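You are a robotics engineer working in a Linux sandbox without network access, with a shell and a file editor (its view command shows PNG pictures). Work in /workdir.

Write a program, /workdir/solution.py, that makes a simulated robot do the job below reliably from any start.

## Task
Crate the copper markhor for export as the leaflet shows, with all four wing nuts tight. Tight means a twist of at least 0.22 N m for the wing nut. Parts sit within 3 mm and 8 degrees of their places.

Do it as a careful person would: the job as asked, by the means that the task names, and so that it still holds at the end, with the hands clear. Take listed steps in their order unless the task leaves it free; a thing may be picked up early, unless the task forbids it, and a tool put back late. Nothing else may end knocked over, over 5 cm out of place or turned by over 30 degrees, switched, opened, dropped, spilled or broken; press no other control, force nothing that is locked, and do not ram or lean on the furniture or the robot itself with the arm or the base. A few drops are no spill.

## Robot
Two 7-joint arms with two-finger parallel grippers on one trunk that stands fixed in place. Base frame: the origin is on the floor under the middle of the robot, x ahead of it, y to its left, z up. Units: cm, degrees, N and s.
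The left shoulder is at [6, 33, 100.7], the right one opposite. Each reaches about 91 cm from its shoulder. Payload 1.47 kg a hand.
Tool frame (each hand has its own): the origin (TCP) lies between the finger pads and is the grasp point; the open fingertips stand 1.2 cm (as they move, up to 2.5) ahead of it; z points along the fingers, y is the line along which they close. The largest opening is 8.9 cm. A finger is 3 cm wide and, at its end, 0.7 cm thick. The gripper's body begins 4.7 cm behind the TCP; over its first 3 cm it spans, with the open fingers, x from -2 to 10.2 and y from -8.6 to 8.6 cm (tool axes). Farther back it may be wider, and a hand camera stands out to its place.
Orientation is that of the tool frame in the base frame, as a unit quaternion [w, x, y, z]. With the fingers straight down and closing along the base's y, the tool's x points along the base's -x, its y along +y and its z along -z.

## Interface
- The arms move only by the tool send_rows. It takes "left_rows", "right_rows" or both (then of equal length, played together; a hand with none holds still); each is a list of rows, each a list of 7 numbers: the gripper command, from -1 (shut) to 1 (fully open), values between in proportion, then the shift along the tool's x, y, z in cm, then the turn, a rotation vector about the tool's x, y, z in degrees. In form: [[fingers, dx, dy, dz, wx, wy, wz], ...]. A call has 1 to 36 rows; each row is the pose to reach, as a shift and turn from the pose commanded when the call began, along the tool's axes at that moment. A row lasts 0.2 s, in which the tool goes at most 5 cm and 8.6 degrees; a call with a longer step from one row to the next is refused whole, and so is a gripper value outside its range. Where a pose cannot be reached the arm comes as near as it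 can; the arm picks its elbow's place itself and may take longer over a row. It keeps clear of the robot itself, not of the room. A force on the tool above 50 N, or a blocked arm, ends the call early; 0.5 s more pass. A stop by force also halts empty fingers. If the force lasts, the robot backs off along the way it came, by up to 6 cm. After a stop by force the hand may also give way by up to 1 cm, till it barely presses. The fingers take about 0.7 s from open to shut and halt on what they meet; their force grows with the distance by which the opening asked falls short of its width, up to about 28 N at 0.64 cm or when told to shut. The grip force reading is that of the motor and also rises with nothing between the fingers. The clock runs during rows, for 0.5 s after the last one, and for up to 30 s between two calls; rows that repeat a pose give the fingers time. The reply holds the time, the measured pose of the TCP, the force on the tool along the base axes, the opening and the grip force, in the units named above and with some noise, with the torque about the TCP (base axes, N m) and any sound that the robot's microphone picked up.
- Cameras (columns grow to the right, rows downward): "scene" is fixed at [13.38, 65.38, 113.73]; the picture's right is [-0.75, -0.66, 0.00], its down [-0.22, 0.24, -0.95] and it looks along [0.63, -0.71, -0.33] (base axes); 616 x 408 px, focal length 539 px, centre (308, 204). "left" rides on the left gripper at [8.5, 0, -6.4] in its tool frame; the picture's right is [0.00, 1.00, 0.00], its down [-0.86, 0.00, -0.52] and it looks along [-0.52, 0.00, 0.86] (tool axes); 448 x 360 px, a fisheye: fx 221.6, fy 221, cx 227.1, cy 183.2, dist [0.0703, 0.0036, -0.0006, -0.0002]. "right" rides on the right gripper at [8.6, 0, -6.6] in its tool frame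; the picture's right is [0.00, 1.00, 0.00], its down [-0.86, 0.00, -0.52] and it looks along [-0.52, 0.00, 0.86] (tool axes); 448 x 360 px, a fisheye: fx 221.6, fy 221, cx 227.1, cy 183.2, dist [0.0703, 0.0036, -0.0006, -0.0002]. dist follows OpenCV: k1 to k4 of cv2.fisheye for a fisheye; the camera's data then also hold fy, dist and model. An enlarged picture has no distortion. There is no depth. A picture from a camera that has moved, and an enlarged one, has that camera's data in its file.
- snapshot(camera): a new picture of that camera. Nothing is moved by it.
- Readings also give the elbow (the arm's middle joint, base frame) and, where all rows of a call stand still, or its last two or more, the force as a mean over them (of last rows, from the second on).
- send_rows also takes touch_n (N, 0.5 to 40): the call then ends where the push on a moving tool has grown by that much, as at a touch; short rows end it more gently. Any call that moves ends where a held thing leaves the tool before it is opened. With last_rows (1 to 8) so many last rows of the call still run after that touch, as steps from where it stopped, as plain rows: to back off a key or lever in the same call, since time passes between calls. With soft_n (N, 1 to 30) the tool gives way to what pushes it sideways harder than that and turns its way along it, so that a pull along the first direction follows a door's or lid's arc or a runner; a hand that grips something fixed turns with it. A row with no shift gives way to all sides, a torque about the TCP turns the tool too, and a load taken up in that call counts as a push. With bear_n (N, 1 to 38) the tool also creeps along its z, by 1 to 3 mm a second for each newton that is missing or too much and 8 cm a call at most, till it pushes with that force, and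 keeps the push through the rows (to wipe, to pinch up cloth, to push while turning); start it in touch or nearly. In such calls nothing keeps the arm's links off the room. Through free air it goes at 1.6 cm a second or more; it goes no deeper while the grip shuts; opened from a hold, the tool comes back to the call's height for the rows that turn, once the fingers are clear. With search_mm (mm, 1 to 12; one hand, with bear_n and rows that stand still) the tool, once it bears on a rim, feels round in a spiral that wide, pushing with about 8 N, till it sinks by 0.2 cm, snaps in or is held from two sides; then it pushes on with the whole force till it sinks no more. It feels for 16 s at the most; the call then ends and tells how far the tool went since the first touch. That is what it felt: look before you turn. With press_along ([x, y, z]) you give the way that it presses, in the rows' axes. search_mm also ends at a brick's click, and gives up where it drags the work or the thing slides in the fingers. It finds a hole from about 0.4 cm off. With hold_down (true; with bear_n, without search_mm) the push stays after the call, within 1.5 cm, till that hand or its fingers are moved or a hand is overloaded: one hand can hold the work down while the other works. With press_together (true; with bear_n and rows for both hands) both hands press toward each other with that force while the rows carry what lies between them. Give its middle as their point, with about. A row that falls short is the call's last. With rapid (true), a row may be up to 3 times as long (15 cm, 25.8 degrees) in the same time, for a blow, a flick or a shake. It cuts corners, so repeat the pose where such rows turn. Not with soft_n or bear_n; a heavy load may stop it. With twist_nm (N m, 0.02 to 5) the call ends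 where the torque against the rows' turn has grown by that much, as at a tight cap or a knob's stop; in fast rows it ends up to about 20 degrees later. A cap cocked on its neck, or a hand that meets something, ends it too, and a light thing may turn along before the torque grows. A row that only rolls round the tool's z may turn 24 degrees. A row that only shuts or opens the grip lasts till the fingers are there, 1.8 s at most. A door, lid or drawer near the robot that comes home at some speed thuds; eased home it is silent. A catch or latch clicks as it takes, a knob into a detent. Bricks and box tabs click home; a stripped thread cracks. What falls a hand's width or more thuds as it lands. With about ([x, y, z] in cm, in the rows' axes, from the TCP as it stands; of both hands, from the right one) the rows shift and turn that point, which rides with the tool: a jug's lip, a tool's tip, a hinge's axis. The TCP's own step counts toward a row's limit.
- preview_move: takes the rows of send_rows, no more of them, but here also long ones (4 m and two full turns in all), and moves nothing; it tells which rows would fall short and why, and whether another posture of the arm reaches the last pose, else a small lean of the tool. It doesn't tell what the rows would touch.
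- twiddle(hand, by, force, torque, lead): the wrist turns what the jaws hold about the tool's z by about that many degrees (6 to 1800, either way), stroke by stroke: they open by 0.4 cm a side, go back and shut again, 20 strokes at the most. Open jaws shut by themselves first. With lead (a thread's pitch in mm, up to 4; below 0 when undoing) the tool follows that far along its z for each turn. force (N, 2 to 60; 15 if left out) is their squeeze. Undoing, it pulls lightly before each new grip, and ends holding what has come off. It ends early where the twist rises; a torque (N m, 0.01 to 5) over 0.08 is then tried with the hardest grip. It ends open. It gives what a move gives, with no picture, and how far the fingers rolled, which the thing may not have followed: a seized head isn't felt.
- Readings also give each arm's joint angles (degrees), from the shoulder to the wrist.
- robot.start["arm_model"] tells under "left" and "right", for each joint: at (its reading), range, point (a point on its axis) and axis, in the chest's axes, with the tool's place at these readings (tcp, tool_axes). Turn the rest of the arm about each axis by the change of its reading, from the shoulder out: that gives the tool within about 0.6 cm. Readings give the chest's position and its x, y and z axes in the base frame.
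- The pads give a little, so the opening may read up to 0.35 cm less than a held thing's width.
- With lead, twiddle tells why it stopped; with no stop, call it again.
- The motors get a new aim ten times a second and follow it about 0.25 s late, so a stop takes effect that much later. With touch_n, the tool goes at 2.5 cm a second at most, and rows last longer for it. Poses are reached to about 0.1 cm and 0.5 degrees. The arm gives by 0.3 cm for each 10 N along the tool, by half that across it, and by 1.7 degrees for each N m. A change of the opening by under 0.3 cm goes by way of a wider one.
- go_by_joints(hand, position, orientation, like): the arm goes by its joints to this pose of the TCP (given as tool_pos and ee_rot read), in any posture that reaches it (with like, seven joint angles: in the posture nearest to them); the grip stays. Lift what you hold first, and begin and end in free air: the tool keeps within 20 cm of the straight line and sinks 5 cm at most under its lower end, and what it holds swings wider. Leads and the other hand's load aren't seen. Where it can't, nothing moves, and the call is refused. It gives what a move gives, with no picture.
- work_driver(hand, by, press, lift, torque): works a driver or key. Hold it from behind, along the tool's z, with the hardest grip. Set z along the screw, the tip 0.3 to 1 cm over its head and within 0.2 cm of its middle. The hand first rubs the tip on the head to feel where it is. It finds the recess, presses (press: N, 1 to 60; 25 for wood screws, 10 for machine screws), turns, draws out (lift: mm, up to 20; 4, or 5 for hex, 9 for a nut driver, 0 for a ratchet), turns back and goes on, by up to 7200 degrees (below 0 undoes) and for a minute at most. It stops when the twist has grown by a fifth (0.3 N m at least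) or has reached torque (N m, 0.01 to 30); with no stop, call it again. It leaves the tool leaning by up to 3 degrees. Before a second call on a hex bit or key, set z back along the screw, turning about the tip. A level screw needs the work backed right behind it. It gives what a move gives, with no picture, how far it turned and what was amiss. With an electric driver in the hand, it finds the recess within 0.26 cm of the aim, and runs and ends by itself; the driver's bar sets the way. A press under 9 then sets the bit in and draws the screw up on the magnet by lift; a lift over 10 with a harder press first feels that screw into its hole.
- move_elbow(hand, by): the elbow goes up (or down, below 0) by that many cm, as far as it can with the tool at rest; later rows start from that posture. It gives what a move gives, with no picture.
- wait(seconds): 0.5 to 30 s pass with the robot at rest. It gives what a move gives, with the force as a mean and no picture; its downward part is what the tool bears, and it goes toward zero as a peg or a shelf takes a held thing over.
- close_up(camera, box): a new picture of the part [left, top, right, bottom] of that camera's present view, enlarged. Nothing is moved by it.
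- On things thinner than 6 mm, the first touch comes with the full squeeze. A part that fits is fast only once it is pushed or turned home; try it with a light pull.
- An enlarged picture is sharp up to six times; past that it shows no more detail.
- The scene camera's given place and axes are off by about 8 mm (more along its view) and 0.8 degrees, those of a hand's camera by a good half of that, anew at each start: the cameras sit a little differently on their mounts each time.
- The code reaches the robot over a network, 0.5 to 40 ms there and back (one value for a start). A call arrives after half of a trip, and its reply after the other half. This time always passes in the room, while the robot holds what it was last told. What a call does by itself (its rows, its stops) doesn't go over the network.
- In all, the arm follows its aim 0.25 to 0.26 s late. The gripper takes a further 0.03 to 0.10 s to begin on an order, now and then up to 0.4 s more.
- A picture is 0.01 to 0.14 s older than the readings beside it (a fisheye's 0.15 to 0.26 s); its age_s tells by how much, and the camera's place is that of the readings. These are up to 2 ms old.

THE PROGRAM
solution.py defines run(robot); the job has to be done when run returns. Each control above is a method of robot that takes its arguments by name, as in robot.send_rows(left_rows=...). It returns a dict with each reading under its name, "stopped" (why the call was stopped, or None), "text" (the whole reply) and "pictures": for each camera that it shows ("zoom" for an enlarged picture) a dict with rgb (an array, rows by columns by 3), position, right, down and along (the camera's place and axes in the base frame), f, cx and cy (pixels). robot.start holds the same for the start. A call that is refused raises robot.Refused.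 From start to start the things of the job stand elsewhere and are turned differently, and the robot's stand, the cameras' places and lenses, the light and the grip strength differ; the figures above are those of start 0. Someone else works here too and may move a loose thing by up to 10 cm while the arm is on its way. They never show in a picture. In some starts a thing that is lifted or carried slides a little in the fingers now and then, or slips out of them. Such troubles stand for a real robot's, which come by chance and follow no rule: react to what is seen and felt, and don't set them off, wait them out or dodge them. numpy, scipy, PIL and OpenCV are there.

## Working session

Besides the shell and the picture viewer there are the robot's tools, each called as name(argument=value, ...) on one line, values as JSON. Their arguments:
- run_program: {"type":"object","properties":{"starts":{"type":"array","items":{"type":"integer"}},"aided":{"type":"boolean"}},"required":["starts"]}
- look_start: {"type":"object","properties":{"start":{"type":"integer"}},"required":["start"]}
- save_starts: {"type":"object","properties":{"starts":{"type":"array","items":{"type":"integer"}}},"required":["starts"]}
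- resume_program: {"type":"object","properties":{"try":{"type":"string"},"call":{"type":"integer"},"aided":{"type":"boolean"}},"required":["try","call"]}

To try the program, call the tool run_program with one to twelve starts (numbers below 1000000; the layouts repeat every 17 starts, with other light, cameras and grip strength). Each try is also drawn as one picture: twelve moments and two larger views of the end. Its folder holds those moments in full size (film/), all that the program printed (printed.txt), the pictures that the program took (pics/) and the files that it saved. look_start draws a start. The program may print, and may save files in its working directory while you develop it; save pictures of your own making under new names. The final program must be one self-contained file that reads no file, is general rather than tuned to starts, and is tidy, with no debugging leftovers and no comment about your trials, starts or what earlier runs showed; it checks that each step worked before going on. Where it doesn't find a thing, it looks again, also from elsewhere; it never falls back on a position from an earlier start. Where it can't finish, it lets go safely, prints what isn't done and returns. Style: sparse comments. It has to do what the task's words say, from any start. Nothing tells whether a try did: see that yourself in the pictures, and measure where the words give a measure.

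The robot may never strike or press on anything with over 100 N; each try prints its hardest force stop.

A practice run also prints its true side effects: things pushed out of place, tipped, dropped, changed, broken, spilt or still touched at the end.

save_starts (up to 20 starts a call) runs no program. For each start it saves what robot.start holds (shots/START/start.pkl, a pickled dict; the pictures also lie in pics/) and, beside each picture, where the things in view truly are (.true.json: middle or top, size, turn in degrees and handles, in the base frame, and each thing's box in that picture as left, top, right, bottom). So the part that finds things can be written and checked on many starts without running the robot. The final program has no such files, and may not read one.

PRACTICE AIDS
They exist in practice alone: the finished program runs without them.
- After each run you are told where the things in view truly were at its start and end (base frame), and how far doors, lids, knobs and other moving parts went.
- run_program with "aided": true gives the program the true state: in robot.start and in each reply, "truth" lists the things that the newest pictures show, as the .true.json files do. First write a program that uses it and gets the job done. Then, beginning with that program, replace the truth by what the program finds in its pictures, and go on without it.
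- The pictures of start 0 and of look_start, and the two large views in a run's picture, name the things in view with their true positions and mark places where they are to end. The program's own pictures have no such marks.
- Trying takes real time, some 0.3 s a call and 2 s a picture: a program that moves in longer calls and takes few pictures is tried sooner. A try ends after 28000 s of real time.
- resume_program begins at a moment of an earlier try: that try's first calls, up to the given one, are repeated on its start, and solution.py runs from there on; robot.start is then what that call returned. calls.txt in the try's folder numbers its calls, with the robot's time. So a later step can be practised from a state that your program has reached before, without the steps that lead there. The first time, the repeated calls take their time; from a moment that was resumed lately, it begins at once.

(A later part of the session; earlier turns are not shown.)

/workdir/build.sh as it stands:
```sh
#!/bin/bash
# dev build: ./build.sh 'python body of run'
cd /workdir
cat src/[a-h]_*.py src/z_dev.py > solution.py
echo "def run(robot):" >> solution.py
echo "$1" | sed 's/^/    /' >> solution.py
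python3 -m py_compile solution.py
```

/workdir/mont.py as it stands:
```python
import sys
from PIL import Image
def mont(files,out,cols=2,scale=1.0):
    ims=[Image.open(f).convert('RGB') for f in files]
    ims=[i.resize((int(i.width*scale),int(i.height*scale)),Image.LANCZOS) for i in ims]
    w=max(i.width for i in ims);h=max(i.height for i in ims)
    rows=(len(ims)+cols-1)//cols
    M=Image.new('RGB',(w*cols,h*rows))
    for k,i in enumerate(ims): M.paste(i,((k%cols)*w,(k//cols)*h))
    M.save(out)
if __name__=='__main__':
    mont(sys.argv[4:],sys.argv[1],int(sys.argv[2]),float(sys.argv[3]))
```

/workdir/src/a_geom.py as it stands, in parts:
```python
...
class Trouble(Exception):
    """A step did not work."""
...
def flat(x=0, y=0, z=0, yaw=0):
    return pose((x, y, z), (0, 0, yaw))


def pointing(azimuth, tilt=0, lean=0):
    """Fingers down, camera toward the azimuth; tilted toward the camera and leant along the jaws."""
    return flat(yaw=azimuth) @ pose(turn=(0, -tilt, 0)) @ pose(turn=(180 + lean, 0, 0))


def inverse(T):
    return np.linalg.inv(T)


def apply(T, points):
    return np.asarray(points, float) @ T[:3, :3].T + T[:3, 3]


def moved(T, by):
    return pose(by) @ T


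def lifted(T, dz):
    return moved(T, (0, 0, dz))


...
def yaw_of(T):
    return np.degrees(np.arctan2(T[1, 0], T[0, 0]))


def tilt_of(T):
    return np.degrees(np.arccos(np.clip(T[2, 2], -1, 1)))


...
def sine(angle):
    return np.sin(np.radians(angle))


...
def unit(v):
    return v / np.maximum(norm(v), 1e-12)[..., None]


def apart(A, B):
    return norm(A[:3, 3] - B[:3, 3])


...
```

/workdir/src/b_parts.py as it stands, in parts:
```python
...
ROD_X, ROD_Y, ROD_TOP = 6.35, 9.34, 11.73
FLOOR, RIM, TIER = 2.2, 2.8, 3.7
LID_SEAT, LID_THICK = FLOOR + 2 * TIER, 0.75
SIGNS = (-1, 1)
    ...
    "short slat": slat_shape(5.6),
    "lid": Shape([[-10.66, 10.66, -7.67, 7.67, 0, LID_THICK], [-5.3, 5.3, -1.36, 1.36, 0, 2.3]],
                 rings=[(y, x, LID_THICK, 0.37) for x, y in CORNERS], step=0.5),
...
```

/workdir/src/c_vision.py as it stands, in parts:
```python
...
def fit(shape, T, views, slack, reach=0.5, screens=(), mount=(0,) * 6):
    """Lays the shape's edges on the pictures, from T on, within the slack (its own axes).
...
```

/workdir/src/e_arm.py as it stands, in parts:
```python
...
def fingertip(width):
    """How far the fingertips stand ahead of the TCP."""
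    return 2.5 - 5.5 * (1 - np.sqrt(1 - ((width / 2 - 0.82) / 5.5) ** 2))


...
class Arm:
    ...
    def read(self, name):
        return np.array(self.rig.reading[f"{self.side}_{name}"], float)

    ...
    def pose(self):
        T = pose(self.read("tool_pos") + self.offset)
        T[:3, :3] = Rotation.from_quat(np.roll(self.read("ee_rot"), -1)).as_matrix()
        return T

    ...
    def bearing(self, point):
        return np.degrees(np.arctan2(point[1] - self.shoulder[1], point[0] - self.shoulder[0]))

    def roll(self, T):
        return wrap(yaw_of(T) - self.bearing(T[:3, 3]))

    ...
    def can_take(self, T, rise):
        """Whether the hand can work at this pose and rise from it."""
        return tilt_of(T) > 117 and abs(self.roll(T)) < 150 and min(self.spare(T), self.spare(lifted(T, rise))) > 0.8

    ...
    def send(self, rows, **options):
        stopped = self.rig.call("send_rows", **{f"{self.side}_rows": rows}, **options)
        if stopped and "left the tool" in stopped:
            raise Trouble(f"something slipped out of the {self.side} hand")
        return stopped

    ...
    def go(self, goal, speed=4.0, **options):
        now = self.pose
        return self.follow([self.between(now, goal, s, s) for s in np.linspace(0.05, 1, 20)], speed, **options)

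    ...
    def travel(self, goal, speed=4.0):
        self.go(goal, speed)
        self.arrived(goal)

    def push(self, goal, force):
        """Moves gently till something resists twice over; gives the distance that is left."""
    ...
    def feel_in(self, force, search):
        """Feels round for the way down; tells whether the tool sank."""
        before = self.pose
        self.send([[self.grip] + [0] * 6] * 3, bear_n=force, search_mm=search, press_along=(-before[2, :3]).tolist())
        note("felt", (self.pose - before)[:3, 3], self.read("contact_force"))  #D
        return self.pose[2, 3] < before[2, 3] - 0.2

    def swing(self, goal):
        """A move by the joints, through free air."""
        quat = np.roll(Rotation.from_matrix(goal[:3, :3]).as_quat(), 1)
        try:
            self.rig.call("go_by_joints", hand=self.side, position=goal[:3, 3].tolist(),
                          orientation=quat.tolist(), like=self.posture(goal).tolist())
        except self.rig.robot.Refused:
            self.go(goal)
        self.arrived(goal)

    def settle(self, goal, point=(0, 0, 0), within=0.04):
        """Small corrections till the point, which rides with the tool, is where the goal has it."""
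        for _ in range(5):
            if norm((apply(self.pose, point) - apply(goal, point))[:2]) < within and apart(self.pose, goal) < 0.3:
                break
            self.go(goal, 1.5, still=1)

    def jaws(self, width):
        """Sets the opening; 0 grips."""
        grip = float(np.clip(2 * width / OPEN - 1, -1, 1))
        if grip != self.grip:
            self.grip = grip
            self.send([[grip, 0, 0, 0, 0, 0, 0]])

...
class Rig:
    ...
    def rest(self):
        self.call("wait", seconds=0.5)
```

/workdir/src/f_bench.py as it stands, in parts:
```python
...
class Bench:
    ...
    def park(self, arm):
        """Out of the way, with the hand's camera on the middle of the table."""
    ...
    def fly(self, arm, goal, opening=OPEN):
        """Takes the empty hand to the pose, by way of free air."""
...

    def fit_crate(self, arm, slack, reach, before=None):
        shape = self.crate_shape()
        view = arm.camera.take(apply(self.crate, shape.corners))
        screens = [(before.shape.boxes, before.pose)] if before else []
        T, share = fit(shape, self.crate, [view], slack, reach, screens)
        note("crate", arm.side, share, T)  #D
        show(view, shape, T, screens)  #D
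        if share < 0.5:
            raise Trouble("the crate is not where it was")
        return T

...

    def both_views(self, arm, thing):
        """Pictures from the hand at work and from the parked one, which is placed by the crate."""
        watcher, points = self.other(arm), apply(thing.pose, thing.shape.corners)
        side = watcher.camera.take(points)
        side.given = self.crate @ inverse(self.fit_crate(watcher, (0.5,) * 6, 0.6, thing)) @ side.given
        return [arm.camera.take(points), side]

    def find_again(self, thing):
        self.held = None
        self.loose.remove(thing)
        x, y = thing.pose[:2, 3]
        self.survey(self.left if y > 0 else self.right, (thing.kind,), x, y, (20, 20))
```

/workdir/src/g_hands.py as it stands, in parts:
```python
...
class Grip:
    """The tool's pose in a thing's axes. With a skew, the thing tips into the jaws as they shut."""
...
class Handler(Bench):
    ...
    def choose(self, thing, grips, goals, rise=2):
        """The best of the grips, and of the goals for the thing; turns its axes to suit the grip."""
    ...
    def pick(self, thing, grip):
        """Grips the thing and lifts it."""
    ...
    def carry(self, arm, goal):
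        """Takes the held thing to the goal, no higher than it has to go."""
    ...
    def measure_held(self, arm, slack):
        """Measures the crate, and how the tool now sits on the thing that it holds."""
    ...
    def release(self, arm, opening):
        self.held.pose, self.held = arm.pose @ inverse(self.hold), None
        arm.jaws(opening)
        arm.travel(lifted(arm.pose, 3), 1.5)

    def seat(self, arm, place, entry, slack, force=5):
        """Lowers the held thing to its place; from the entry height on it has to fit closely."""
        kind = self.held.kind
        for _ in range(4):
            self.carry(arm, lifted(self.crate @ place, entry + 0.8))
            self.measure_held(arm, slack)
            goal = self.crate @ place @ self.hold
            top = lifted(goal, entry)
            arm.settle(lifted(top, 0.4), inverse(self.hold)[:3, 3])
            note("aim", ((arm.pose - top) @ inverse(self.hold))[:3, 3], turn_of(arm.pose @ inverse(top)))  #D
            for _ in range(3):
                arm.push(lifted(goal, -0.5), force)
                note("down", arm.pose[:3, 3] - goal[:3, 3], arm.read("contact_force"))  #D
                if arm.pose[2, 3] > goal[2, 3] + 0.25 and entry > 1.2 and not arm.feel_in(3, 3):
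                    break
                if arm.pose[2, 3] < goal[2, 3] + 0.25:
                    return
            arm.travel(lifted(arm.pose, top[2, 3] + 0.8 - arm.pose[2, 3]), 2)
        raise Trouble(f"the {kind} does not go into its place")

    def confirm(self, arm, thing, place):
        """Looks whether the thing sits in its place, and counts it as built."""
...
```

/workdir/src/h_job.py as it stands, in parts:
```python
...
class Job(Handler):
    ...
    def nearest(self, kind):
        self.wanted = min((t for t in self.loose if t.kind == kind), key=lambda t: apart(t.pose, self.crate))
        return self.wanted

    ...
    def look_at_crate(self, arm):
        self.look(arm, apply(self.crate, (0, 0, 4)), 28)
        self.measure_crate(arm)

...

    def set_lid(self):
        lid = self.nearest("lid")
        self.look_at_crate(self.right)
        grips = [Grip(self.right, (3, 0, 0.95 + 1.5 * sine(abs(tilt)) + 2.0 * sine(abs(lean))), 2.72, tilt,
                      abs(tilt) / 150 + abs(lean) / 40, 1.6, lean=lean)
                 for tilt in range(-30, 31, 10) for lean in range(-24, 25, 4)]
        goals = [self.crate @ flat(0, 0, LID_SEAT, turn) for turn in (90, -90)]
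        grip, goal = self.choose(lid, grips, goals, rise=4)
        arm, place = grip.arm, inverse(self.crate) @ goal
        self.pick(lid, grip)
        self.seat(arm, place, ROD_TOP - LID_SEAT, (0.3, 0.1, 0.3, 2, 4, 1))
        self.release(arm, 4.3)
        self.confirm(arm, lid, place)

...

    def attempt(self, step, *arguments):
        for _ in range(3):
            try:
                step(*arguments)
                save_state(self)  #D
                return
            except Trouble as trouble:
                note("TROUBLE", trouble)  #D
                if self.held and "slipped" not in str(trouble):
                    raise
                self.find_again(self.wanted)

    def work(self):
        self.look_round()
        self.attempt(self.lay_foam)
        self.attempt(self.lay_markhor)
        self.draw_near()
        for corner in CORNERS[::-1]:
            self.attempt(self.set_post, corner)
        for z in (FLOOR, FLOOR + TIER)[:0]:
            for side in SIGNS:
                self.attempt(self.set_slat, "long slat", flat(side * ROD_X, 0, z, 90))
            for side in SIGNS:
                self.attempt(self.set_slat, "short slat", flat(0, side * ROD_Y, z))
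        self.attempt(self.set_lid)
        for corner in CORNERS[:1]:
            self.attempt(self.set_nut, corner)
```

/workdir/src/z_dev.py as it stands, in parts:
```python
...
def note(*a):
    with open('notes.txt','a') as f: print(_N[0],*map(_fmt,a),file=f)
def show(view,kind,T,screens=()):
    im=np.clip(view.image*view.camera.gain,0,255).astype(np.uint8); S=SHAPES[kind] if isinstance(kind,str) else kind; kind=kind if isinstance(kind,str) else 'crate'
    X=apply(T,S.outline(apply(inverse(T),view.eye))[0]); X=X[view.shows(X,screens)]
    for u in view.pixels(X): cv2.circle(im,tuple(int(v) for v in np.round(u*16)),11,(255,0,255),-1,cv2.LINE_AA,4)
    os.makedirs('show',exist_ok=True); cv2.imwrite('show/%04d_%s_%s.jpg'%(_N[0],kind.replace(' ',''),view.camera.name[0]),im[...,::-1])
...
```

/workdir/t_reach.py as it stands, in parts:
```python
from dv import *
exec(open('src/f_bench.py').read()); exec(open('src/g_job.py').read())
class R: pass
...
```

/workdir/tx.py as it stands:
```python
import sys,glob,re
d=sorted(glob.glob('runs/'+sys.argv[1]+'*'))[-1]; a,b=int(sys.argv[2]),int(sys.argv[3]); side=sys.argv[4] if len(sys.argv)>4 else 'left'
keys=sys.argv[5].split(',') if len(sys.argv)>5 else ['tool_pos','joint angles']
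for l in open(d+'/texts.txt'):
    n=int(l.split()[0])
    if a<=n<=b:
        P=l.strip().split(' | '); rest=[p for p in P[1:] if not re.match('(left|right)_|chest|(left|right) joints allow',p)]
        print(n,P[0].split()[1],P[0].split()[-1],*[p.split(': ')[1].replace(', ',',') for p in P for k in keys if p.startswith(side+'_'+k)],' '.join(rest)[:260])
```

```bash
cd /workdir && head -24 runs/022_start6/printed.txt | cut -c1-330; diff <(head -323 runs/021_start6/calls.txt | cut -c1-100) <(head -323 runs/022_start6/calls.txt| cut -c1-100) | head -8
```

```text
touch [0.01 -0.03 -0.25] 145.7 1.39 [0.40 0.20 -0.50] [0.00 0.03 -0.01]
[{'name': 'crate lid', 'centre': [57.3, -5.0, 85.1], 'size': [21.4, 15.4, 2.4], 'yaw': -90.0, 'tilt': 1, 'foot_top_z': [83.6, 86.5]}, {'name': 'wing nut', 'centre': [51.1, -14.5, 86.4], 'size': [3.4, 1.4, 1.8], 'yaw': 169.0, 'tilt': 0, 'foot_top_z': [85.5, 87.3]}]
bear [-0.03 -0.03 -0.49] 145.8 1.39 [-0.20 -0.80 -0.40] [0.00 0.00 -0.03]
stroke [-0.13 0.16 -0.81] -34.7 1.39 [-2.30 1.80 -0.30] [0.01 0.04 0.01]
regrip [-0.02 -0.03 -0.80] 145.7 1.39 [0.30 1.10 1.80] [0.05 -0.03 0.04]
stroke [-0.03 -0.16 -0.85] -34.9 1.39 [1.70 -1.80 2.30] [0.01 -0.02 0.02]
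regrip [-0.04 -0.07 -0.88] 145.7 1.41 [-1.40 -0.40 0.60] [-0.05 0.00 0.02]
stroke [-0.01 -0.07 -0.94] -34.5 1.33 [0.00 -0.50 0.10] [0.02 0.01 0.02]
regrip [-0.03 -0.08 -0.96] 145.5 1.33 [-1.10 -0.90 -0.90] [0.01 -0.01 -0.01]
stroke [-0.06 -0.06 -1.01] -34.4 1.33 [-2.50 -0.30 0.60] [0.00 0.05 -0.01]
regrip [-0.02 -0.03 -1.04] 145.4 1.32 [-0.30 0.60 -0.70] [-0.05 -0.02 0.00]
stroke [-0.08 -0.03 -1.07] -34.8 1.32 [-1.30 2.60 2.60] [0.04 0.01 0.01]
regrip [-0.02 -0.02 -1.11] 145.7 1.3 [0.50 0.40 0.30] [0.02 0.00 0.02]
stroke [-0.06 -0.03 -1.17] -34.5 1.3 [-0.50 0.30 4.00] [-0.05 0.07 -0.01]
regrip [-0.05 -0.06 -1.19] 145.5 1.31 [1.00 0.80 -0.10] [0.01 0.01 0.01]
stroke [-0.10 -0.05 -1.23] -34.7 1.31 [0.20 1.00 0.70] [0.00 -0.03 0.00]
regrip [-0.04 -0.05 -1.27] 145.7 1.33 [0.10 -0.50 -0.90] [-0.04 -0.01 0.02]
stroke [-0.06 -0.06 -1.32] -34.5 1.33 [-0.30 -0.30 2.70] [-0.05 0.03 -0.04]
regrip [-0.07 -0.03 -1.41] 145.6 1.32 [-1.00 -0.90 0.50] [-0.03 -0.02 0.02]
stroke [-0.02 -0.04 -1.45] -34.4 1.32 [-0.50 0.70 0.30] [-0.02 0.04 0.02]
regrip [-0.03 -0.03 -1.45] 145.7 1.33 [-0.10 -0.70 2.80] [0.00 -0.04 0.02]
stroke [-0.05 -0.02 -1.49] -34.4 1.33 [-0.20 0.20 0.80] [-0.01 0.00 0.02]
regrip [-0.02 -0.07 -1.47] 145.5 1.3 [0.30 0.00 -1.10] [-0.02 -0.01 0.00]
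stroke [-0.04 -0.05 -1.52] -34.7 1.3 [0.40 0.00 1.50] [-0.03 -0.08 -0.05]
2,323c2,323
< 2 9.9 s go_by_joints
< 3 11.0 s wait
< 4 11.0 s snapshot
< 5 12.3 s go_by_joints
< 6 13.3 s wait
< 7 13.3 s snapshot
< 8 18.9 s go_by_joints
```

```bash
cd /workdir && python3 - <<'E'
s=open('src/g_hands.py').read()
a=s.index("            for _ in range(3):\n                arm.push(lifted(goal, -0.5)"); b=s.index("            arm.travel(lifted(arm.pose, top[2, 3] + 0.8")
s=s[:a]+'''            for _ in range(3):
                left = arm.push(lifted(goal, -0.5), force) - 0.5
                note("down", arm.pose[:3, 3] - goal[:3, 3], arm.read("contact_force"))  #D
                if left < 0.2 or left < 0.6 and arm.push(lifted(goal, -0.5), 2 * force) < 0.85:
                    return
                if left < 0.6 or entry < 1.2 or not arm.feel_in(3, 3):
                    break
'''+s[b:]
open('src/g_hands.py','w').write(s)
s=open('src/f_bench.py').read()
a=s.index("        T, share = fit(shape, self.crate, [view], slack, reach, screens)"); b=s.index("    def both_views")
s=s[:a]+'''        for reach in 0.6, 1.3, 2.5:
            T, share = fit(shape, self.crate, [view], slack, reach, screens)
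            note("crate", arm.side, share, T)  #D
            if share > 0.5:
                show(view, shape, T, screens)  #D
                return T
        show(view, shape, T, screens)  #D
        raise Trouble("the crate is not where it was")

    def measure_crate(self, arm, before=None):
        self.crate = self.fit_crate(arm, (0.5, 0.5, 0.1, 0, 0, 2), before)

'''+s[b:]
s=s.replace("def fit_crate(self, arm, slack, reach, before=None)","def fit_crate(self, arm, slack, before=None)").replace("(0.5,) * 6, 0.6, thing)","(0.5,) * 6, thing)")
open('src/f_bench.py','w').write(s)
s=open('src/e_arm.py').read()
s=s.replace('''    def swing(self''','''    def spin(self, angle, step, **options):
        """Rolls the tool about its own axis; tells if it was stopped."""
        count = int(np.ceil(abs(angle) / step))
        return self.send([[self.grip, 0, 0, 0, 0, 0, angle * (k + 1) / count] for k in range(count)], **options)

    def twist(self):
        """The torque that resists a clockwise turn, as the mean of a few readings."""
        readings = [self.read("wrist_torque")[2]]
        for _ in range(2):
            self.rig.rest()
            readings.append(self.read("wrist_torque")[2])
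        return np.mean(readings)

    def swing(self''')
open('src/e_arm.py','w').write(s)
s=open('src/h_job.py').read()
a=s.index("    def set_lid"); b=s.index("    def attempt")
s=s[:a]+'''    def pull_lid(self, lid):
        """Draws the lid a little nearer, with the fingertips on its top."""
        arm = self.right
        way = unit((arm.shoulder - lid.middle) * [1, 1, 0])
        spot = apply(lid.pose, (0, 5.2 * np.sign(way @ lid.pose[:3, 1]), LID_THICK + 0.6))
        tool = moved(pointing(arm.bearing(spot), 24), spot) @ pose((0, 0, -fingertip(0)))
        self.park(self.left)
        self.fly(arm, lifted(tool, 1.5), 0)
        arm.push(lifted(tool, -0.6), 4)
        arm.go(moved(arm.pose, 6 * way), 1, bear_n=6, press_along=(-arm.pose[2, :3]).tolist())
        note("pulled", arm.pose[:3, 3] - tool[:3, 3], arm.read("contact_force"))  #D
        lid.pose = moved(lid.pose, 6 * way)
        self.find_again(lid)

    def set_lid(self):
        lid = self.nearest("lid")
        grips = [Grip(self.right, (3, 0, 0.95 + 1.5 * sine(abs(tilt)) + 2.0 * sine(abs(lean))), 2.72, tilt,
                      abs(tilt) / 150 + abs(lean) / 40, 1.6, lean=lean)
                 for tilt in range(-30, 31, 10) for lean in range(-8, 9, 4)]
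        goals = [self.crate @ flat(0, 0, LID_SEAT, turn) for turn in (90, -90)]
        for _ in range(3):
            try:
                grip, goal = self.choose(lid, grips, goals, rise=4)
                break
            except Trouble:
                self.pull_lid(lid)
                lid = self.nearest("lid")
        arm, place = grip.arm, inverse(self.crate) @ goal
        self.pick(lid, grip)
        self.seat(arm, place, ROD_TOP - LID_SEAT, (0.3, 0.1, 0.3, 2, 4, 1))
        self.release(arm, 4.3)
        self.confirm(arm, lid, place)

    def regrip_nut(self, arm):
        arm.jaws(4.4)
        arm.spin(-180, 20)
        arm.jaws(0)

    def set_nut(self, corner):
        arm, nut = self.right, self.nearest("wing nut")
        top = flat(*corner, ROD_TOP)
        facing = arm.bearing(apply(self.crate, top[:3, 3])) - yaw_of(self.crate)
        grips = [Grip(arm, (0, 0, 0.35), 1.41)]
        grip, goal = self.choose(nut, grips, [self.crate @ top @ flat(yaw=facing + 90)])
        self.pick(nut, grip)
        place = inverse(self.crate) @ goal
        self.carry(arm, lifted(goal, 0.6))
        self.measure_held(arm, (0.3, 0.1, 0.2, 1, 4, 8))
        goal = self.crate @ place @ self.hold
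        arm.settle(lifted(goal, 0.3), inverse(self.hold)[:3, 3])

        def tell(what):
            note(what, arm.pose[:3, 3] - goal[:3, 3], arm.roll(arm.pose), arm.width, arm.read("contact_force"), arm.read("wrist_torque"))
        if arm.push(lifted(goal, -0.9), 3) > 0.4:
            tell("touch")
            arm.feel_in(3, 2)
        tell("on")
        for stroke in range(24):
            stopped = arm.spin(180, 12, bear_n=1.5, twist_nm=0.15)
            tell("stroke")
            if stopped:
                break
            self.regrip_nut(arm)
        for _ in range(40):
            arm.spin(3, 1.5)
            twist = arm.twist()
            note("step", arm.roll(arm.pose), twist, arm.width)
            if twist > 0.45:
                break
        self.release(arm, 3)
        self.confirm(arm, nut, flat(*corner, LID_SEAT + LID_THICK, yaw_of(nut.pose) - yaw_of(self.crate)))

    def put_back(self):
        """Carries the crate by its handle back between the cleats."""
        arm = self.right
        self.look_at_crate(arm)
        grips = [Grip(arm, (0, 0, LID_SEAT + 0.95 + 1.5 * sine(tilt)), 2.72, tilt, azimuth=90, lean=lean)
                 for tilt in range(10, 36, 5) for lean in (0, 4, -4)]
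        grip = next(grip for grip in grips if arm.can_take(self.home @ grip.hold, 5))
        note("back", grip.hold)
        goal = self.crate @ grip.hold
        self.fly(arm, goal @ pose((0, 0, -3)), 4.3)
        arm.settle(goal @ pose((0, 0, -3)), within=0.1)
        arm.push(goal, 5)
        arm.jaws(0)
        hold = inverse(self.crate) @ arm.pose
        arm.travel(lifted(arm.pose, 1.8), 1)
        note("lifted", arm.width, arm.read("contact_force"), arm.read("wrist_torque"))
        arm.travel(lifted(self.home @ hold, 1.8), 2)
        self.rig.rest()
        self.crate = arm.pose @ inverse(hold)
        T = self.fit_crate(arm, (0.5, 0.5, 0.5, 2, 2, 2))
        note("hangs", inverse(self.crate) @ T, inverse(self.crate) @ self.fit_crate(self.left, (0.5, 0.5, 0.5, 2, 2, 2)))
        hold = inverse(T) @ arm.pose
        arm.settle(lifted(self.home @ hold, 1.3), inverse(hold)[:3, 3])
        arm.push(lifted(self.home @ hold, -0.5), 12)
        note("set", arm.pose[:3, 3] - (self.home @ hold)[:3, 3], arm.read("contact_force"))
        arm.jaws(4.3)
        arm.travel(arm.pose @ pose((0, 0, -4)), 1.5)
        self.crate = self.home
        self.look_at_crate(arm)
        note("home", inverse(self.home) @ self.crate)
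        self.park(arm)

'''+s[b:]
s=s.replace("CORNERS[:1]:\n            self.attempt(self.set_nut, corner)","CORNERS[1:3]:\n            self.attempt(self.set_nut, corner)\n        self.put_back()")
open('src/h_job.py','w').write(s)
E
./build.sh 'job=make_job(robot); dev(job.work)' && echo ok
```

```text
ok
```

run_program(starts=[3,6])

```text
start 3: the program ran to its end; ended at 845 s after 702 calls; force stops 0; side effects: none; picture: runs/023_start3/film.png
truly, at the start (base frame, cm): foam bed middle [58.9, 4.8, 75.6], turned -93.0 degrees; copper markhor miniature middle [59.9, -8.1, 76.0], turned 0.0 degrees; grooved post middle [55.9, 20.4, 77.7], turned -98.0 degrees; grooved post middle [62.3, 19.8, 77.7], turned -122.0 degrees; grooved post middle [54.2, 14.6, 77.7], turned -51.0 degrees; grooved post middle [62.8, 11.0, 77.7], turned -103.0 degrees; long slat middle [69.7, 19.8, 75.8], turned -90.0 degrees; long slat middle [86.6, 16.3, 75.8], turned -90.0 degrees; long slat middle [76.7, 28.7, 75.8], turned -95.0 degrees; long slat middle [91.0, 18.0, 75.8], turned -105.0 degrees; short slat middle [56.0, 31.5, 75.8], turned -90.0 degrees; short slat middle [59.5, 31.5, 75.8], turned -90.0 degrees; short slat middle [63.0, 31.5, 75.8], turned -90.0 degrees; short slat middle [66.5, 31.5, 75.8], turned -90.0 degrees; crate lid middle [86.8, -31.3, 75.2], turned -88.0 degrees; wing nut middle [71.3, -20.6, 74.9], turned -102.0 degrees
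truly, at the end (base frame, cm): foam bed middle [75.6, -5.1, 77.8], turned -90.0 degrees; copper markhor miniature middle [75.4, -5.7, 79.6], turned 0.0 degrees; grooved post middle [69.2, -14.5, 79.9], turned -180.0 degrees; grooved post middle [69.1, 4.2, 79.9], turned -90.0 degrees; grooved post middle [82.0, -14.5, 79.9], turned -1.0 degrees; grooved post middle [81.9, 4.3, 79.9], turned -90.0 degrees; long slat middle [69.7, 19.8, 75.8], turned -90.0 degrees; long slat middle [86.6, 16.3, 75.8], turned -90.0 degrees; long slat middle [76.7, 28.7, 75.8], turned -95.0 degrees; long slat middle [91.0, 18.0, 75.8], turned -105.0 degrees; short slat middle [56.0, 31.5, 75.8], turned -90.0 degrees; short slat middle [59.5, 31.5, 75.8], turned -90.0 degrees; short slat middle [63.0, 31.5, 75.8], turned -90.0 degrees; short slat middle [66.5, 31.5, 75.8], turned -90.0 degrees; crate lid middle [75.5, -5.0, 84.8], turned -90.0 degrees; wing nut middle [69.1, 4.3, 85.7], turned -124.0 degrees

start 6: the program ran to its end; ended at 811 s after 672 calls; force stops 0; side effects: none; picture: runs/023_start6/film.png
truly, at the start (base frame, cm): foam bed middle [57.8, 5.7, 75.6], turned -85.0 degrees; copper markhor miniature middle [59.3, -12.6, 76.0], turned 8.0 degrees; grooved post middle [53.8, 18.7, 77.7], turned -113.0 degrees; grooved post middle [52.6, 13.8, 77.7], turned -78.0 degrees; grooved post middle [68.5, 19.8, 77.7], turned -98.0 degrees; grooved post middle [66.0, 13.4, 77.7], turned -87.0 degrees; long slat middle [72.0, 22.5, 75.8], turned -91.0 degrees; long slat middle [87.9, 24.6, 75.8], turned -83.0 degrees; long slat middle [76.3, 26.8, 75.8], turned -96.0 degrees; long slat middle [92.5, 24.2, 75.8], turned -100.0 degrees; short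 slat middle [56.0, 31.5, 75.8], turned -90.0 degrees; short slat middle [59.5, 31.5, 75.8], turned -90.0 degrees; short slat middle [63.0, 31.5, 75.8], turned -90.0 degrees; short slat middle [66.5, 31.5, 75.8], turned -90.0 degrees; crate lid middle [73.4, -37.1, 75.2], turned -96.0 degrees; wing nut middle [58.7, -26.1, 74.9], turned -63.0 degrees
truly, at the end (base frame, cm): foam bed middle [75.6, -5.0, 78.2], turned -90.0 degrees; copper markhor miniature middle [75.4, -5.6, 80.0], turned 1.0 degrees; grooved post middle [69.0, 4.3, 80.0], turned -90.0 degrees; grooved post middle [81.7, 4.3, 80.6], turned 0.0 degrees; grooved post middle [69.0, -14.4, 80.0], turned 180.0 degrees; grooved post middle [81.8, -14.5, 80.6], turned -90.0 degrees; long slat middle [72.0, 22.5, 75.8], turned -91.0 degrees; long slat middle [87.9, 24.6, 75.8], turned -83.0 degrees; long slat middle [76.3, 26.8, 75.8], turned -96.0 degrees; long slat middle [92.5, 24.2, 75.8], turned -100.0 degrees; short slat middle [56.0, 31.5, 75.8], turned -90.0 degrees; short slat middle [59.5, 31.5, 75.8], turned -90.0 degrees; short slat middle [63.0, 31.5, 75.8], turned -90.0 degrees; short slat middle [66.5, 31.5, 75.8], turned -90.0 degrees; crate lid middle [75.2, -5.1, 85.2], turned -90.0 degrees; wing nut middle [68.7, 4.3, 85.8], turned 144.0 degrees
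```

```bash
cd /workdir && for s in 3 6; do grep -A200 -m1 -E "choose lid|pulled" runs/023_start$s/notes.txt | grep -v -E "crate|saved|found" | awk '/ step /{printf "%s:%s ",$3,$4; next} /stroke/{printf "%s ",$5; next}{print}' | cut -c1-700; done; python3 mont.py tmp/a.png 2 1 $(ls runs/023_start6/film/*.png | tail -2)
```

```text
284 pulled [-5.74 -0.14 0.15] [2.90 -0.20 5.20]
295 choose lid right <3.43 0.34 3.90|171.4 1.0 -15.0> <57.34 -5.07 83.34|0.0 0.0 91.0> 0.65
300 check lid 0.83 <-0.07 -0.01 0.04|0.0 0.0 -0.1>
303 gripped lid 2.93 <0.03 -0.08 -0.06|0.3 0.2 -0.4> [0.30 -0.10 1.90]
304 carry [3.03 10.48 13.00 12.99 12.99 12.99]
311 held lid 0.90 <0.04 0.05 0.07|-0.5 0.2 0.5> 2.93
312 aim [-0.03 0.02 0.49] [0.08 0.24 -0.10]
314 down [0.02 -0.00 0.18] [-0.50 0.70 -0.20]
321 confirm lid 0.81 <-0.04 -0.00 0.20|-0.1 0.2 0.2>
321 choose wing nut right <0.00 0.00 2.85|180.0 0.0 0.0> <50.85 4.06 85.47|0.0 0.0 129.6> 0.57
327 check wing nut 0.97 <-0.18 -0.10 0.00|0.0 0.0 -4.7>
333 gripped wing nut 1.41 <-0.02 0.12 0.05|-0.2 -0.1 -0.1> [-0.30 -0.10 0.40]
334 carry [5.63 12.69 12.86 12.86 12.86 12.69]
342 held wing nut 0.77 <0.09 -0.01 -0.02|0.0 2.1 4.8> 1.41
346 on [0.04 0.01 -0.74] 84.93 1.41 [1.10 -0.40 -0.20] [-0.08 0.09 -0.01]
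-0.79] -0.97] -1.19] 359   ~ row 14 (right hand): the torque grew by the amount asked []
-1.27] -63.99:0.00 -66.94:0.00 -69.78:0.02 -72.87:-0.01 -75.63:0.03 -78.67:0.01 -81.72:0.01 -84.70:0.00 -87.68:0.01 -90.60:0.02 -93.78:-0.00 -96.65:0.06 -99.68:0.04 -102.86:0.06 -105.87:0.04 -108.60:0.02 -111.87:0.04 -114.63:0.04 -117.87:0.05 -120.72:0.05 -123.78:0.03 -126.98:0.05 -129.99:0.00 -132.52:0.06 -136.00:0.03 -138.93:-0.01 -142.06:0.05 -144.72:0.05 -147.77:0.05 -150.65:0.03 -153.88:0.06 -156.65:0.03 -159.78:0.08 -162.80:0.07 -166.02:0.04 -168.95:0.05 -171.94:0.00 -174.92:0.04 -177.74:0.01 178.97:0.00 486 confirm wing nut 0.79 <0.02 -0.08 0.53|1.3 -0.8 6.0>
486 choose wing nut right <0.00 0.00 2.85|180.0 0.0 0.0> <63.70 -14.40 85.47|0.0 0.0 107.9> 0.63
492 check wing nut 0.98 <-0.25 0.20 0.00|0.0 0.0 0.0>
495 gripped wing nut 1.41 <0.05 -0.11 -0.08|0.3 0.0 -0.4> [0.40 -0.70 -0.10]
496 carry [2.19 2.66 4.05 4.21 12.55 12.55]
502 held wing nut 0.81 <-0.09 0.10 -0.05|-0.3 0.3 0.3> 1.41
509 touch [0.00 0.03 -0.32] 90.11 1.41 [-0.60 -0.30 0.50] [-0.01 -0.01 0.00]
510   ~ row 3 (right hand): it sank and bears again, or is held from two sides []
510 felt [-0.06 -0.06 -0.53] [-0.20 0.80 0.50]
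510 on [-0.06 -0.03 -0.85] 90.14 1.41 [-0.20 0.80 0.50] [-0.02 0.03 -0.03]
-0.90] -0.96] -1.10] -1.19] -1.24] -1.29] -1.43] -1.45] -1.55] 547   ~ row 15 (right hand): the torque grew by the amount asked []
-1.64] -83.09:0.03 -86.07:0.05 -89.02:0.05 -91.98:0.08 -95.08:0.08 -97.92:0.07 -100.93:0.09 -103.86:0.08 -106.69:0.06 -109.85:0.09 -112.69:0.06 -115.87:0.03 -118.78:0.05 -122.15:0.01 -125.16:0.05 -127.96:0.07 -131.11:0.05 -133.99:0.04 -137.09:0.05 -139.96:0.03 -143.05:0.03 -146.14:0.04 -148.92:0.03 -151.83:0.02 -155.17:0.03 -158.00:0.05 -161.02:0.05 -164.14:0.00 -167.14:0.04 -169.87:0.02 -172.99:0.03 -175.79:0.05 -178.94:0.03 178.17:0.05 175.05:0.06 171.82:0.05 169.09:0.04 166.02:0.03 163.10:0.06 159.98:0.05 674 confirm wing nut 0.73 <-0.07 -0.33 0.09|-0.5 -3.0 4.6>
679 back <-0.17 -0.84 13.38|-118.7 -117.3 -24.9>
685 lifted 2.82 [0.40 0.60 -7.90] [-0.05 0.01 0.01]
689 hangs <0.29 0.13 -0.07|0.5 -1.3 -0.8> <0.04 0.05 -0.05|0.5 -0.4 -0.3>
694 set [-0.05 -0.02 0.07] [1.30 0.10 2.00]
701 home <-0.05 -0.04 0.12|0.0 0.0 0.1>
273 choose lid right <3.00 0.00 3.42|180.0 0.0 0.0> <57.13 -4.83 83.35|0.0 0.0 90.7> 0.65
281 check lid 0.91 <-0.06 0.01 0.02|0.0 0.0 0.0>
285 gripped lid 2.77 <-0.02 0.02 -0.03|-0.2 0.2 0.0> [-1.30 -0.40 0.70]
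286 carry [2.32 3.08 12.96 12.96 12.97 12.97]
293 held lid 0.88 <0.00 0.02 -0.05|0.0 0.1 0.0> 2.77
297 aim [-0.00 0.02 0.51] [-0.32 -0.05 0.10]
298 down [-0.02 0.02 0.08] [0.00 0.30 -0.80]
305 confirm lid 0.83 <0.02 -0.00 0.14|0.1 0.0 -0.4>
305 choose wing nut right <0.00 0.00 2.85|180.0 0.0 0.0> <50.67 4.41 85.51|0.0 0.0 129.9> 0.60
311 check wing nut 1.00 <-0.15 -0.13 0.00|0.0 0.0 -4.7>
314 gripped wing nut 1.37 <-0.00 0.05 0.03|-0.3 0.4 0.2> [0.30 -0.30 -0.20]
315 carry [2.26 11.31 12.86 12.85 12.85 12.69]
323 held wing nut 0.76 <0.24 -0.02 0.10|0.2 5.3 0.8> 1.37
326 touch [-0.00 -0.02 -0.27] 89.06 1.37 [0.20 0.60 0.20] [0.00 0.00 -0.03]
327 felt [-0.31 0.42 -0.56] [-0.10 0.80 4.90]
327 on [-0.31 0.40 -0.83] 89.33 1.37 [-0.10 0.80 4.90] [-0.02 0.07 0.07]
-0.89] -1.09] -1.24] 340   ~ row 4 (right hand): the torque grew by the amount asked []
-1.29] 57.93:0.06 54.75:0.05 51.99:0.08 48.89:0.08 45.97:0.10 42.96:0.11 39.96:0.12 36.85:0.12 34.08:0.10 30.86:0.11 27.74:0.11 25.01:0.08 21.94:0.05 18.80:0.03 15.65:0.06 12.77:0.05 9.85:0.01 6.76:-0.00 3.69:0.00 0.86:0.01 -2.09:0.02 -5.21:0.00 -8.05:-0.03 -10.99:-0.00 -13.94:0.03 -16.98:0.02 -20.11:0.03 -22.88:0.08 -26.02:0.09 -28.78:0.11 -31.75:0.12 -34.52:0.11 -37.99:0.12 -40.80:0.13 -43.66:0.22 -46.90:0.11 -49.76:0.14 -52.86:0.16 -55.75:0.16 -58.77:0.14 467 confirm wing nut 0.78 <0.02 -0.03 0.38|-1.4 -4.0 -9.9>
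467 choose wing nut right <0.00 0.00 2.85|180.0 0.0 0.0> <62.92 -14.55 85.69|0.0 0.0 107.9> 0.58
473 check wing nut 1.00 <-0.12 -0.20 0.00|0.0 0.0 -0.7>
476 gripped wing nut 1.39 <-0.06 -0.00 0.04|0.2 0.1 -0.0> [-0.10 1.10 -0.40]
477 carry [2.16 2.16 7.59 11.49 12.86 12.87]
485 held wing nut 0.90 <-0.00 0.05 -0.04|-0.1 0.3 -1.4> 1.39
492 on [-0.04 -0.14 -0.91] 91.95 1.39 [1.10 0.20 -0.40] [0.00 0.06 0.06]
-0.95] -1.12] -1.20] -1.26] -1.42] -1.57] 517   ~ row 13 (right hand): the torque grew by the amount asked []
-1.57] -50.03:0.04 -53.04:0.04 -56.19:0.04 -58.98:-0.02 -61.96:0.06 -65.20:0.03 -68.06:0.06 -70.98:0.08 -73.85:0.11 -77.13:0.07 -80.05:0.09 -83.04:0.09 -86.18:0.13 -88.88:0.13 -91.84:0.11 -94.61:0.13 -97.71:0.11 -100.87:0.13 -103.78:0.14 -106.70:0.15 -109.78:0.14 -112.61:0.16 -115.97:0.13 -118.81:0.12 -121.89:0.17 -124.76:0.13 -127.74:0.12 -130.64:0.10 -133.61:0.14 -136.70:0.14 -139.87:0.12 -142.76:0.19 -145.94:0.09 -148.97:0.09 -151.84:0.08 -154.93:0.14 -157.75:0.09 -160.90:0.10 -164.01:0.10 -167.10:0.07 644 confirm wing nut 0.75 <-0.01 -0.23 0.33|-0.6 -3.3 5.1>
649 back <-0.17 -0.84 13.38|-118.7 -117.3 -24.9>
655 lifted 2.85 [0.90 0.30 -8.00] [-0.11 0.01 0.00]
659 hangs <0.26 0.15 -0.07|0.8 -1.7 -0.5> <0.19 0.13 -0.07|0.8 -1.6 -0.1>
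665 set [-0.04 0.02 0.75] [-0.60 0.40 -2.40]
671 home <-0.14 0.10 0.40|0.0 0.0 0.0>
```

View /workdir/tmp/a.png

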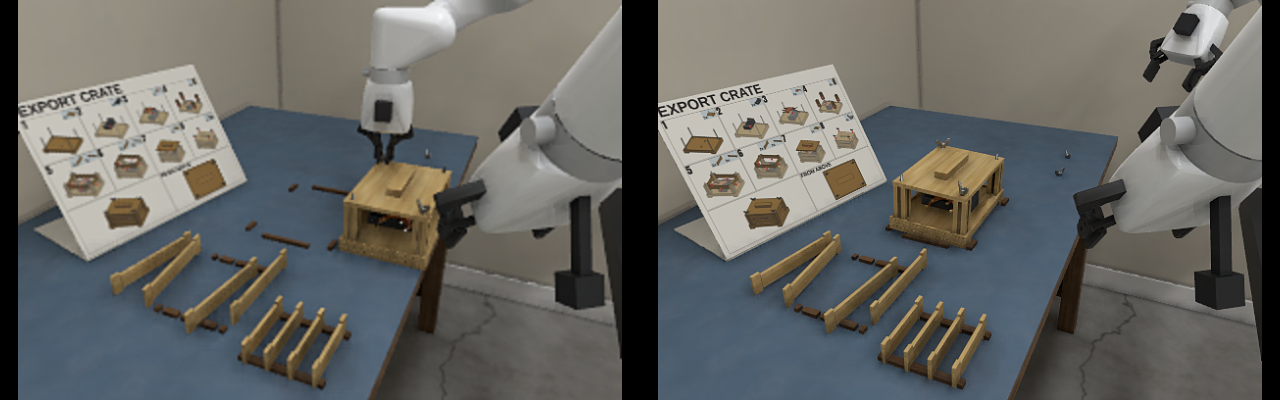

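```bash
cd /workdir && python3 tx.py 023_start6 340 460 right tool_pos,contact,wrist,gripper_w | awk 'NR%9==1' | cut -c1-120; echo; python3 tx.py 023_start6 517 640 right tool_pos,contact,wrist,gripper_w | awk 'NR%12==1' | cut -c1-120; grep "^346 " runs/023_start6/texts.txt | cut -c1-900; python3 mont.py tmp/a.png 4 0.8 $(ls runs/023_start6/show/*wingnut*.jpg)
```

```text
340 send_rows 438.4 [50.6,4.47,87.06] [-0.4,-0.3,1.0] [-0.07,-0.08,-0.01] 1.34 stopped in row 4 (right hand): the torque
349 wait 447.3 [50.6,4.48,87.05] [-1.0,1.0,0.5] [-0.05,-0.16,0.04] 1.34 
358 wait 456.3 [50.57,4.46,87.04] [1.6,1.1,0.2] [-0.18,-0.26,0.09] 1.34 
367 wait 465.3 [50.61,4.49,87.04] [-1.0,-0.5,0.4] [-0.18,-0.37,0.11] 1.34 
376 wait 474.2 [50.61,4.5,87.06] [0.3,1.0,-0.3] [-0.15,-0.29,0.07] 1.43 
385 wait 484.0 [50.64,4.49,87.1] [-0.4,-0.8,-0.5] [-0.1,-0.26,0.01] 1.43 
394 wait 493.0 [50.62,4.47,87.1] [-1.2,0.0,-0.1] [-0.06,-0.15,-0.01] 1.43 
403 wait 501.9 [50.55,4.42,87.04] [-0.6,0.4,-0.7] [-0.2,-0.27,0.0] 1.43 
412 wait 510.9 [50.63,4.46,87.05] [0.0,-1.0,0.5] [-0.2,-0.13,-0.02] 1.43 
421 wait 519.9 [50.57,4.38,87.1] [-0.1,-0.5,-0.6] [-0.21,-0.16,0.04] 1.43 
430 wait 528.9 [50.62,4.44,87.07] [0.6,1.0,-0.3] [-0.19,-0.28,0.08] 1.43 
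439 wait 538.0 [50.57,4.44,87.02] [1.4,-1.5,0.2] [-0.36,-0.24,0.13] 1.43 
448 wait 546.9 [50.57,4.4,87.1] [-0.2,0.3,0.8] [-0.27,-0.2,0.14] 1.34 
457 wait 556.0 [50.66,4.45,87.1] [0.0,0.8,0.0] [-0.28,-0.11,0.16] 1.34 

517 send_rows 646.8 [63.05,-15.11,86.91] [1.1,0.9,0.9] [-0.1,-0.05,-0.06] 1.31 stopped in row 13 (right hand): the torqu
529 wait 658.8 [63.04,-15.11,86.91] [0.6,0.0,0.2] [-0.01,0.01,-0.01] 1.31 
541 wait 670.7 [63.03,-15.13,86.91] [-0.3,0.4,-0.1] [-0.02,-0.02,0.07] 1.31 
553 wait 682.7 [63.03,-15.14,86.91] [-0.6,-0.6,0.0] [-0.02,0.01,0.09] 1.31 
565 wait 694.6 [63.01,-15.16,86.9] [-0.7,0.4,0.7] [-0.02,-0.03,0.11] 1.31 
577 wait 706.6 [63.04,-15.17,86.9] [-2.2,-1.3,0.2] [0.01,-0.01,0.13] 1.31 
589 wait 718.6 [63.05,-15.15,86.9] [-1.5,-0.7,-0.7] [-0.04,-0.02,0.12] 1.31 
601 wait 730.5 [63.05,-15.13,86.9] [-1.3,0.2,-0.6] [0.01,0.0,0.1] 1.31 
613 wait 742.5 [63.02,-15.14,86.91] [0.2,-3.3,-0.6] [-0.04,0.01,0.16] 1.31 
625 wait 754.5 [63.08,-15.12,86.92] [-0.8,-0.9,0.3] [0.0,0.0,0.12] 1.31 
637 wait 766.5 [63.02,-15.15,86.92] [-0.2,-0.2,0.0] [0.0,-0.01,0.06] 1.31 
346 wait {'seconds': 0.5} clock: 444.4 | left_tool_pos: [38.05, 33.03, 100.71] | left_ee_rot: [0.267, 0.441, 0.845, -0.139] | left_contact_force: [0.7, -0.2, 1.1] | left_mean force: [0.14, -0.23, 0.09] | left_wrist_torque: [0.0, 0.01, 0.02] | left_gripper_width: 8.88 | left_gripper_force: 0.1 | left_joint angles: [-11.1, -42.4, -8.6, 153.3, 31.8, 61.6, 93.3] | left_elbow: [-9.78, 30.54, 125.57] | right_tool_pos: [50.6, 4.48, 87.05] | right_ee_rot: [-0.042, 0.676, 0.736, 0.012] | right_contact_force: [-0.6, -0.7, 0.1] | right_mean force: [-0.3, -0.37, -0.05] | right_wrist_torque: [0.0, -0.16, 0.02] | right_gripper_width: 1.34 | right_gripper_force: 27.6 | right_joint angles: [15.9, 29.0, 26.7, 97.9, -9.2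, 55.4, -50.1] | right_elbow: [22.77, -25.74, 124.1] | chest position: [-0.01, 0.01, 100.68] | chest axes: [[1.0, 0.0, 0.0], [0.0, 1.0, 0.0], [0.0, 0.0, 1.0]]
```

View /workdir/tmp/a.png

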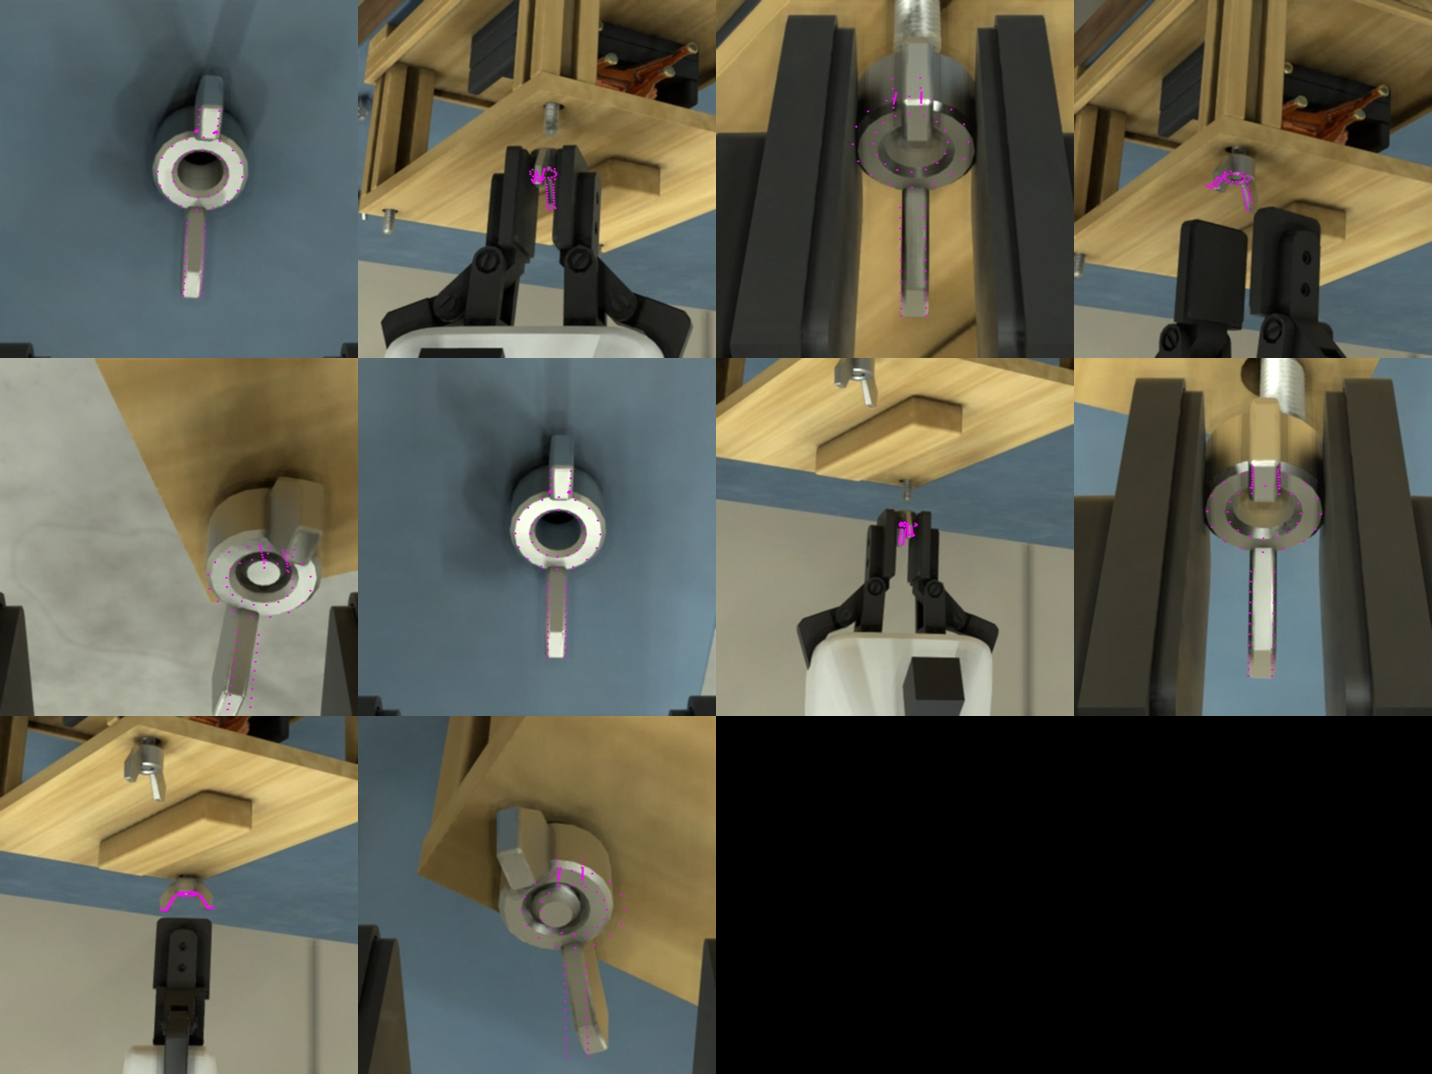

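```bash
cd /workdir && python3 - <<'E'
s=open('src/b_parts.py').read()
s=s.replace("FLOOR + 2 * TIER, 0.75","FLOOR + 2 * TIER, 0.9").replace("[-5.3, 5.3, -1.36, 1.36, 0, 2.3]","[-5.3, 5.3, -1.36, 1.36, 0, 2.4]")
open('src/b_parts.py','w').write(s)
s=open('src/h_job.py').read()
s=s.replace("(3, 0, 0.95 + 1.5","(3, 0, 1.1 + 1.5").replace("LID_SEAT + 0.95 +","LID_SEAT + 1.1 +")
a=s.index("    def regrip_nut"); b=s.index("    def put_back")
s=s[:a]+'''    def regrip_nut(self, arm, back, height):
        """Opens, rolls back, and grips again with the tool upright and its fingertips at the height."""
        arm.jaws(4.4)
        if back:
            arm.spin(-back, 20)
        goal = moved(pointing(yaw_of(arm.pose)), (*arm.pose[:2, 3], self.crate[2, 3] + height + fingertip(1.4)))
        if apart(arm.pose, goal) > 0.1 or tilt_of(arm.pose) < 179:
            arm.go(goal, 1.5, still=1)
        arm.jaws(0)

    def set_nut(self, corner):
        arm, nut = self.right, self.nearest("wing nut")
        top = flat(*corner, ROD_TOP)
        facing = arm.bearing(apply(self.crate, top[:3, 3])) - yaw_of(self.crate)
        grips = [Grip(arm, (0, 0, 0.35), 1.41)]
        grip, goal = self.choose(nut, grips, [self.crate @ top @ flat(yaw=facing + 110)])
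        self.pick(nut, grip)
        place = inverse(self.crate) @ goal
        self.carry(arm, lifted(goal, 0.6))
        self.measure_held(arm, (0.3, 0.1, 0.2, 0.5, 1.5, 8))
        goal = self.crate @ place @ self.hold
        arm.settle(lifted(goal, 0.3), inverse(self.hold)[:3, 3])

        def tell(what):
            note(what, arm.pose[:3, 3] - goal[:3, 3], arm.roll(arm.pose), arm.width, arm.read("contact_force"), arm.read("wrist_torque"))
        for _ in range(2):
            left = arm.push(lifted(goal, -0.9), 4)
            tell("touch")
            if left < 0.35:
                break
        else:
            arm.feel_in(3, 2)
        self.regrip_nut(arm, 0, 11.3)
        for stroke in range(24):
            options = dict(bear_n=1.5) if stroke < 2 else {}
            stopped = arm.spin(180, 12 if stroke < 6 else 6, twist_nm=0.15, **options)
            tell("stroke")
            if stopped:
                break
            self.regrip_nut(arm, 180, 11.3 if stroke < 2 else 11.0)
        for _ in range(25):
            arm.spin(3, 1.5)
            twist = arm.twist()
            note("step", arm.roll(arm.pose), twist, arm.width)
            if twist > 0.45:
                break
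        self.release(arm, 3)
        self.confirm(arm, nut, flat(*corner, LID_SEAT + LID_THICK, yaw_of(nut.pose) - yaw_of(self.crate)))

'''+s[b:]
s=s.replace("CORNERS[1:3]:","CORNERS:")
open('src/h_job.py','w').write(s)
E
./build.sh 'job=make_job(robot); dev(job.work)' && echo ok
```

```text
ok
```

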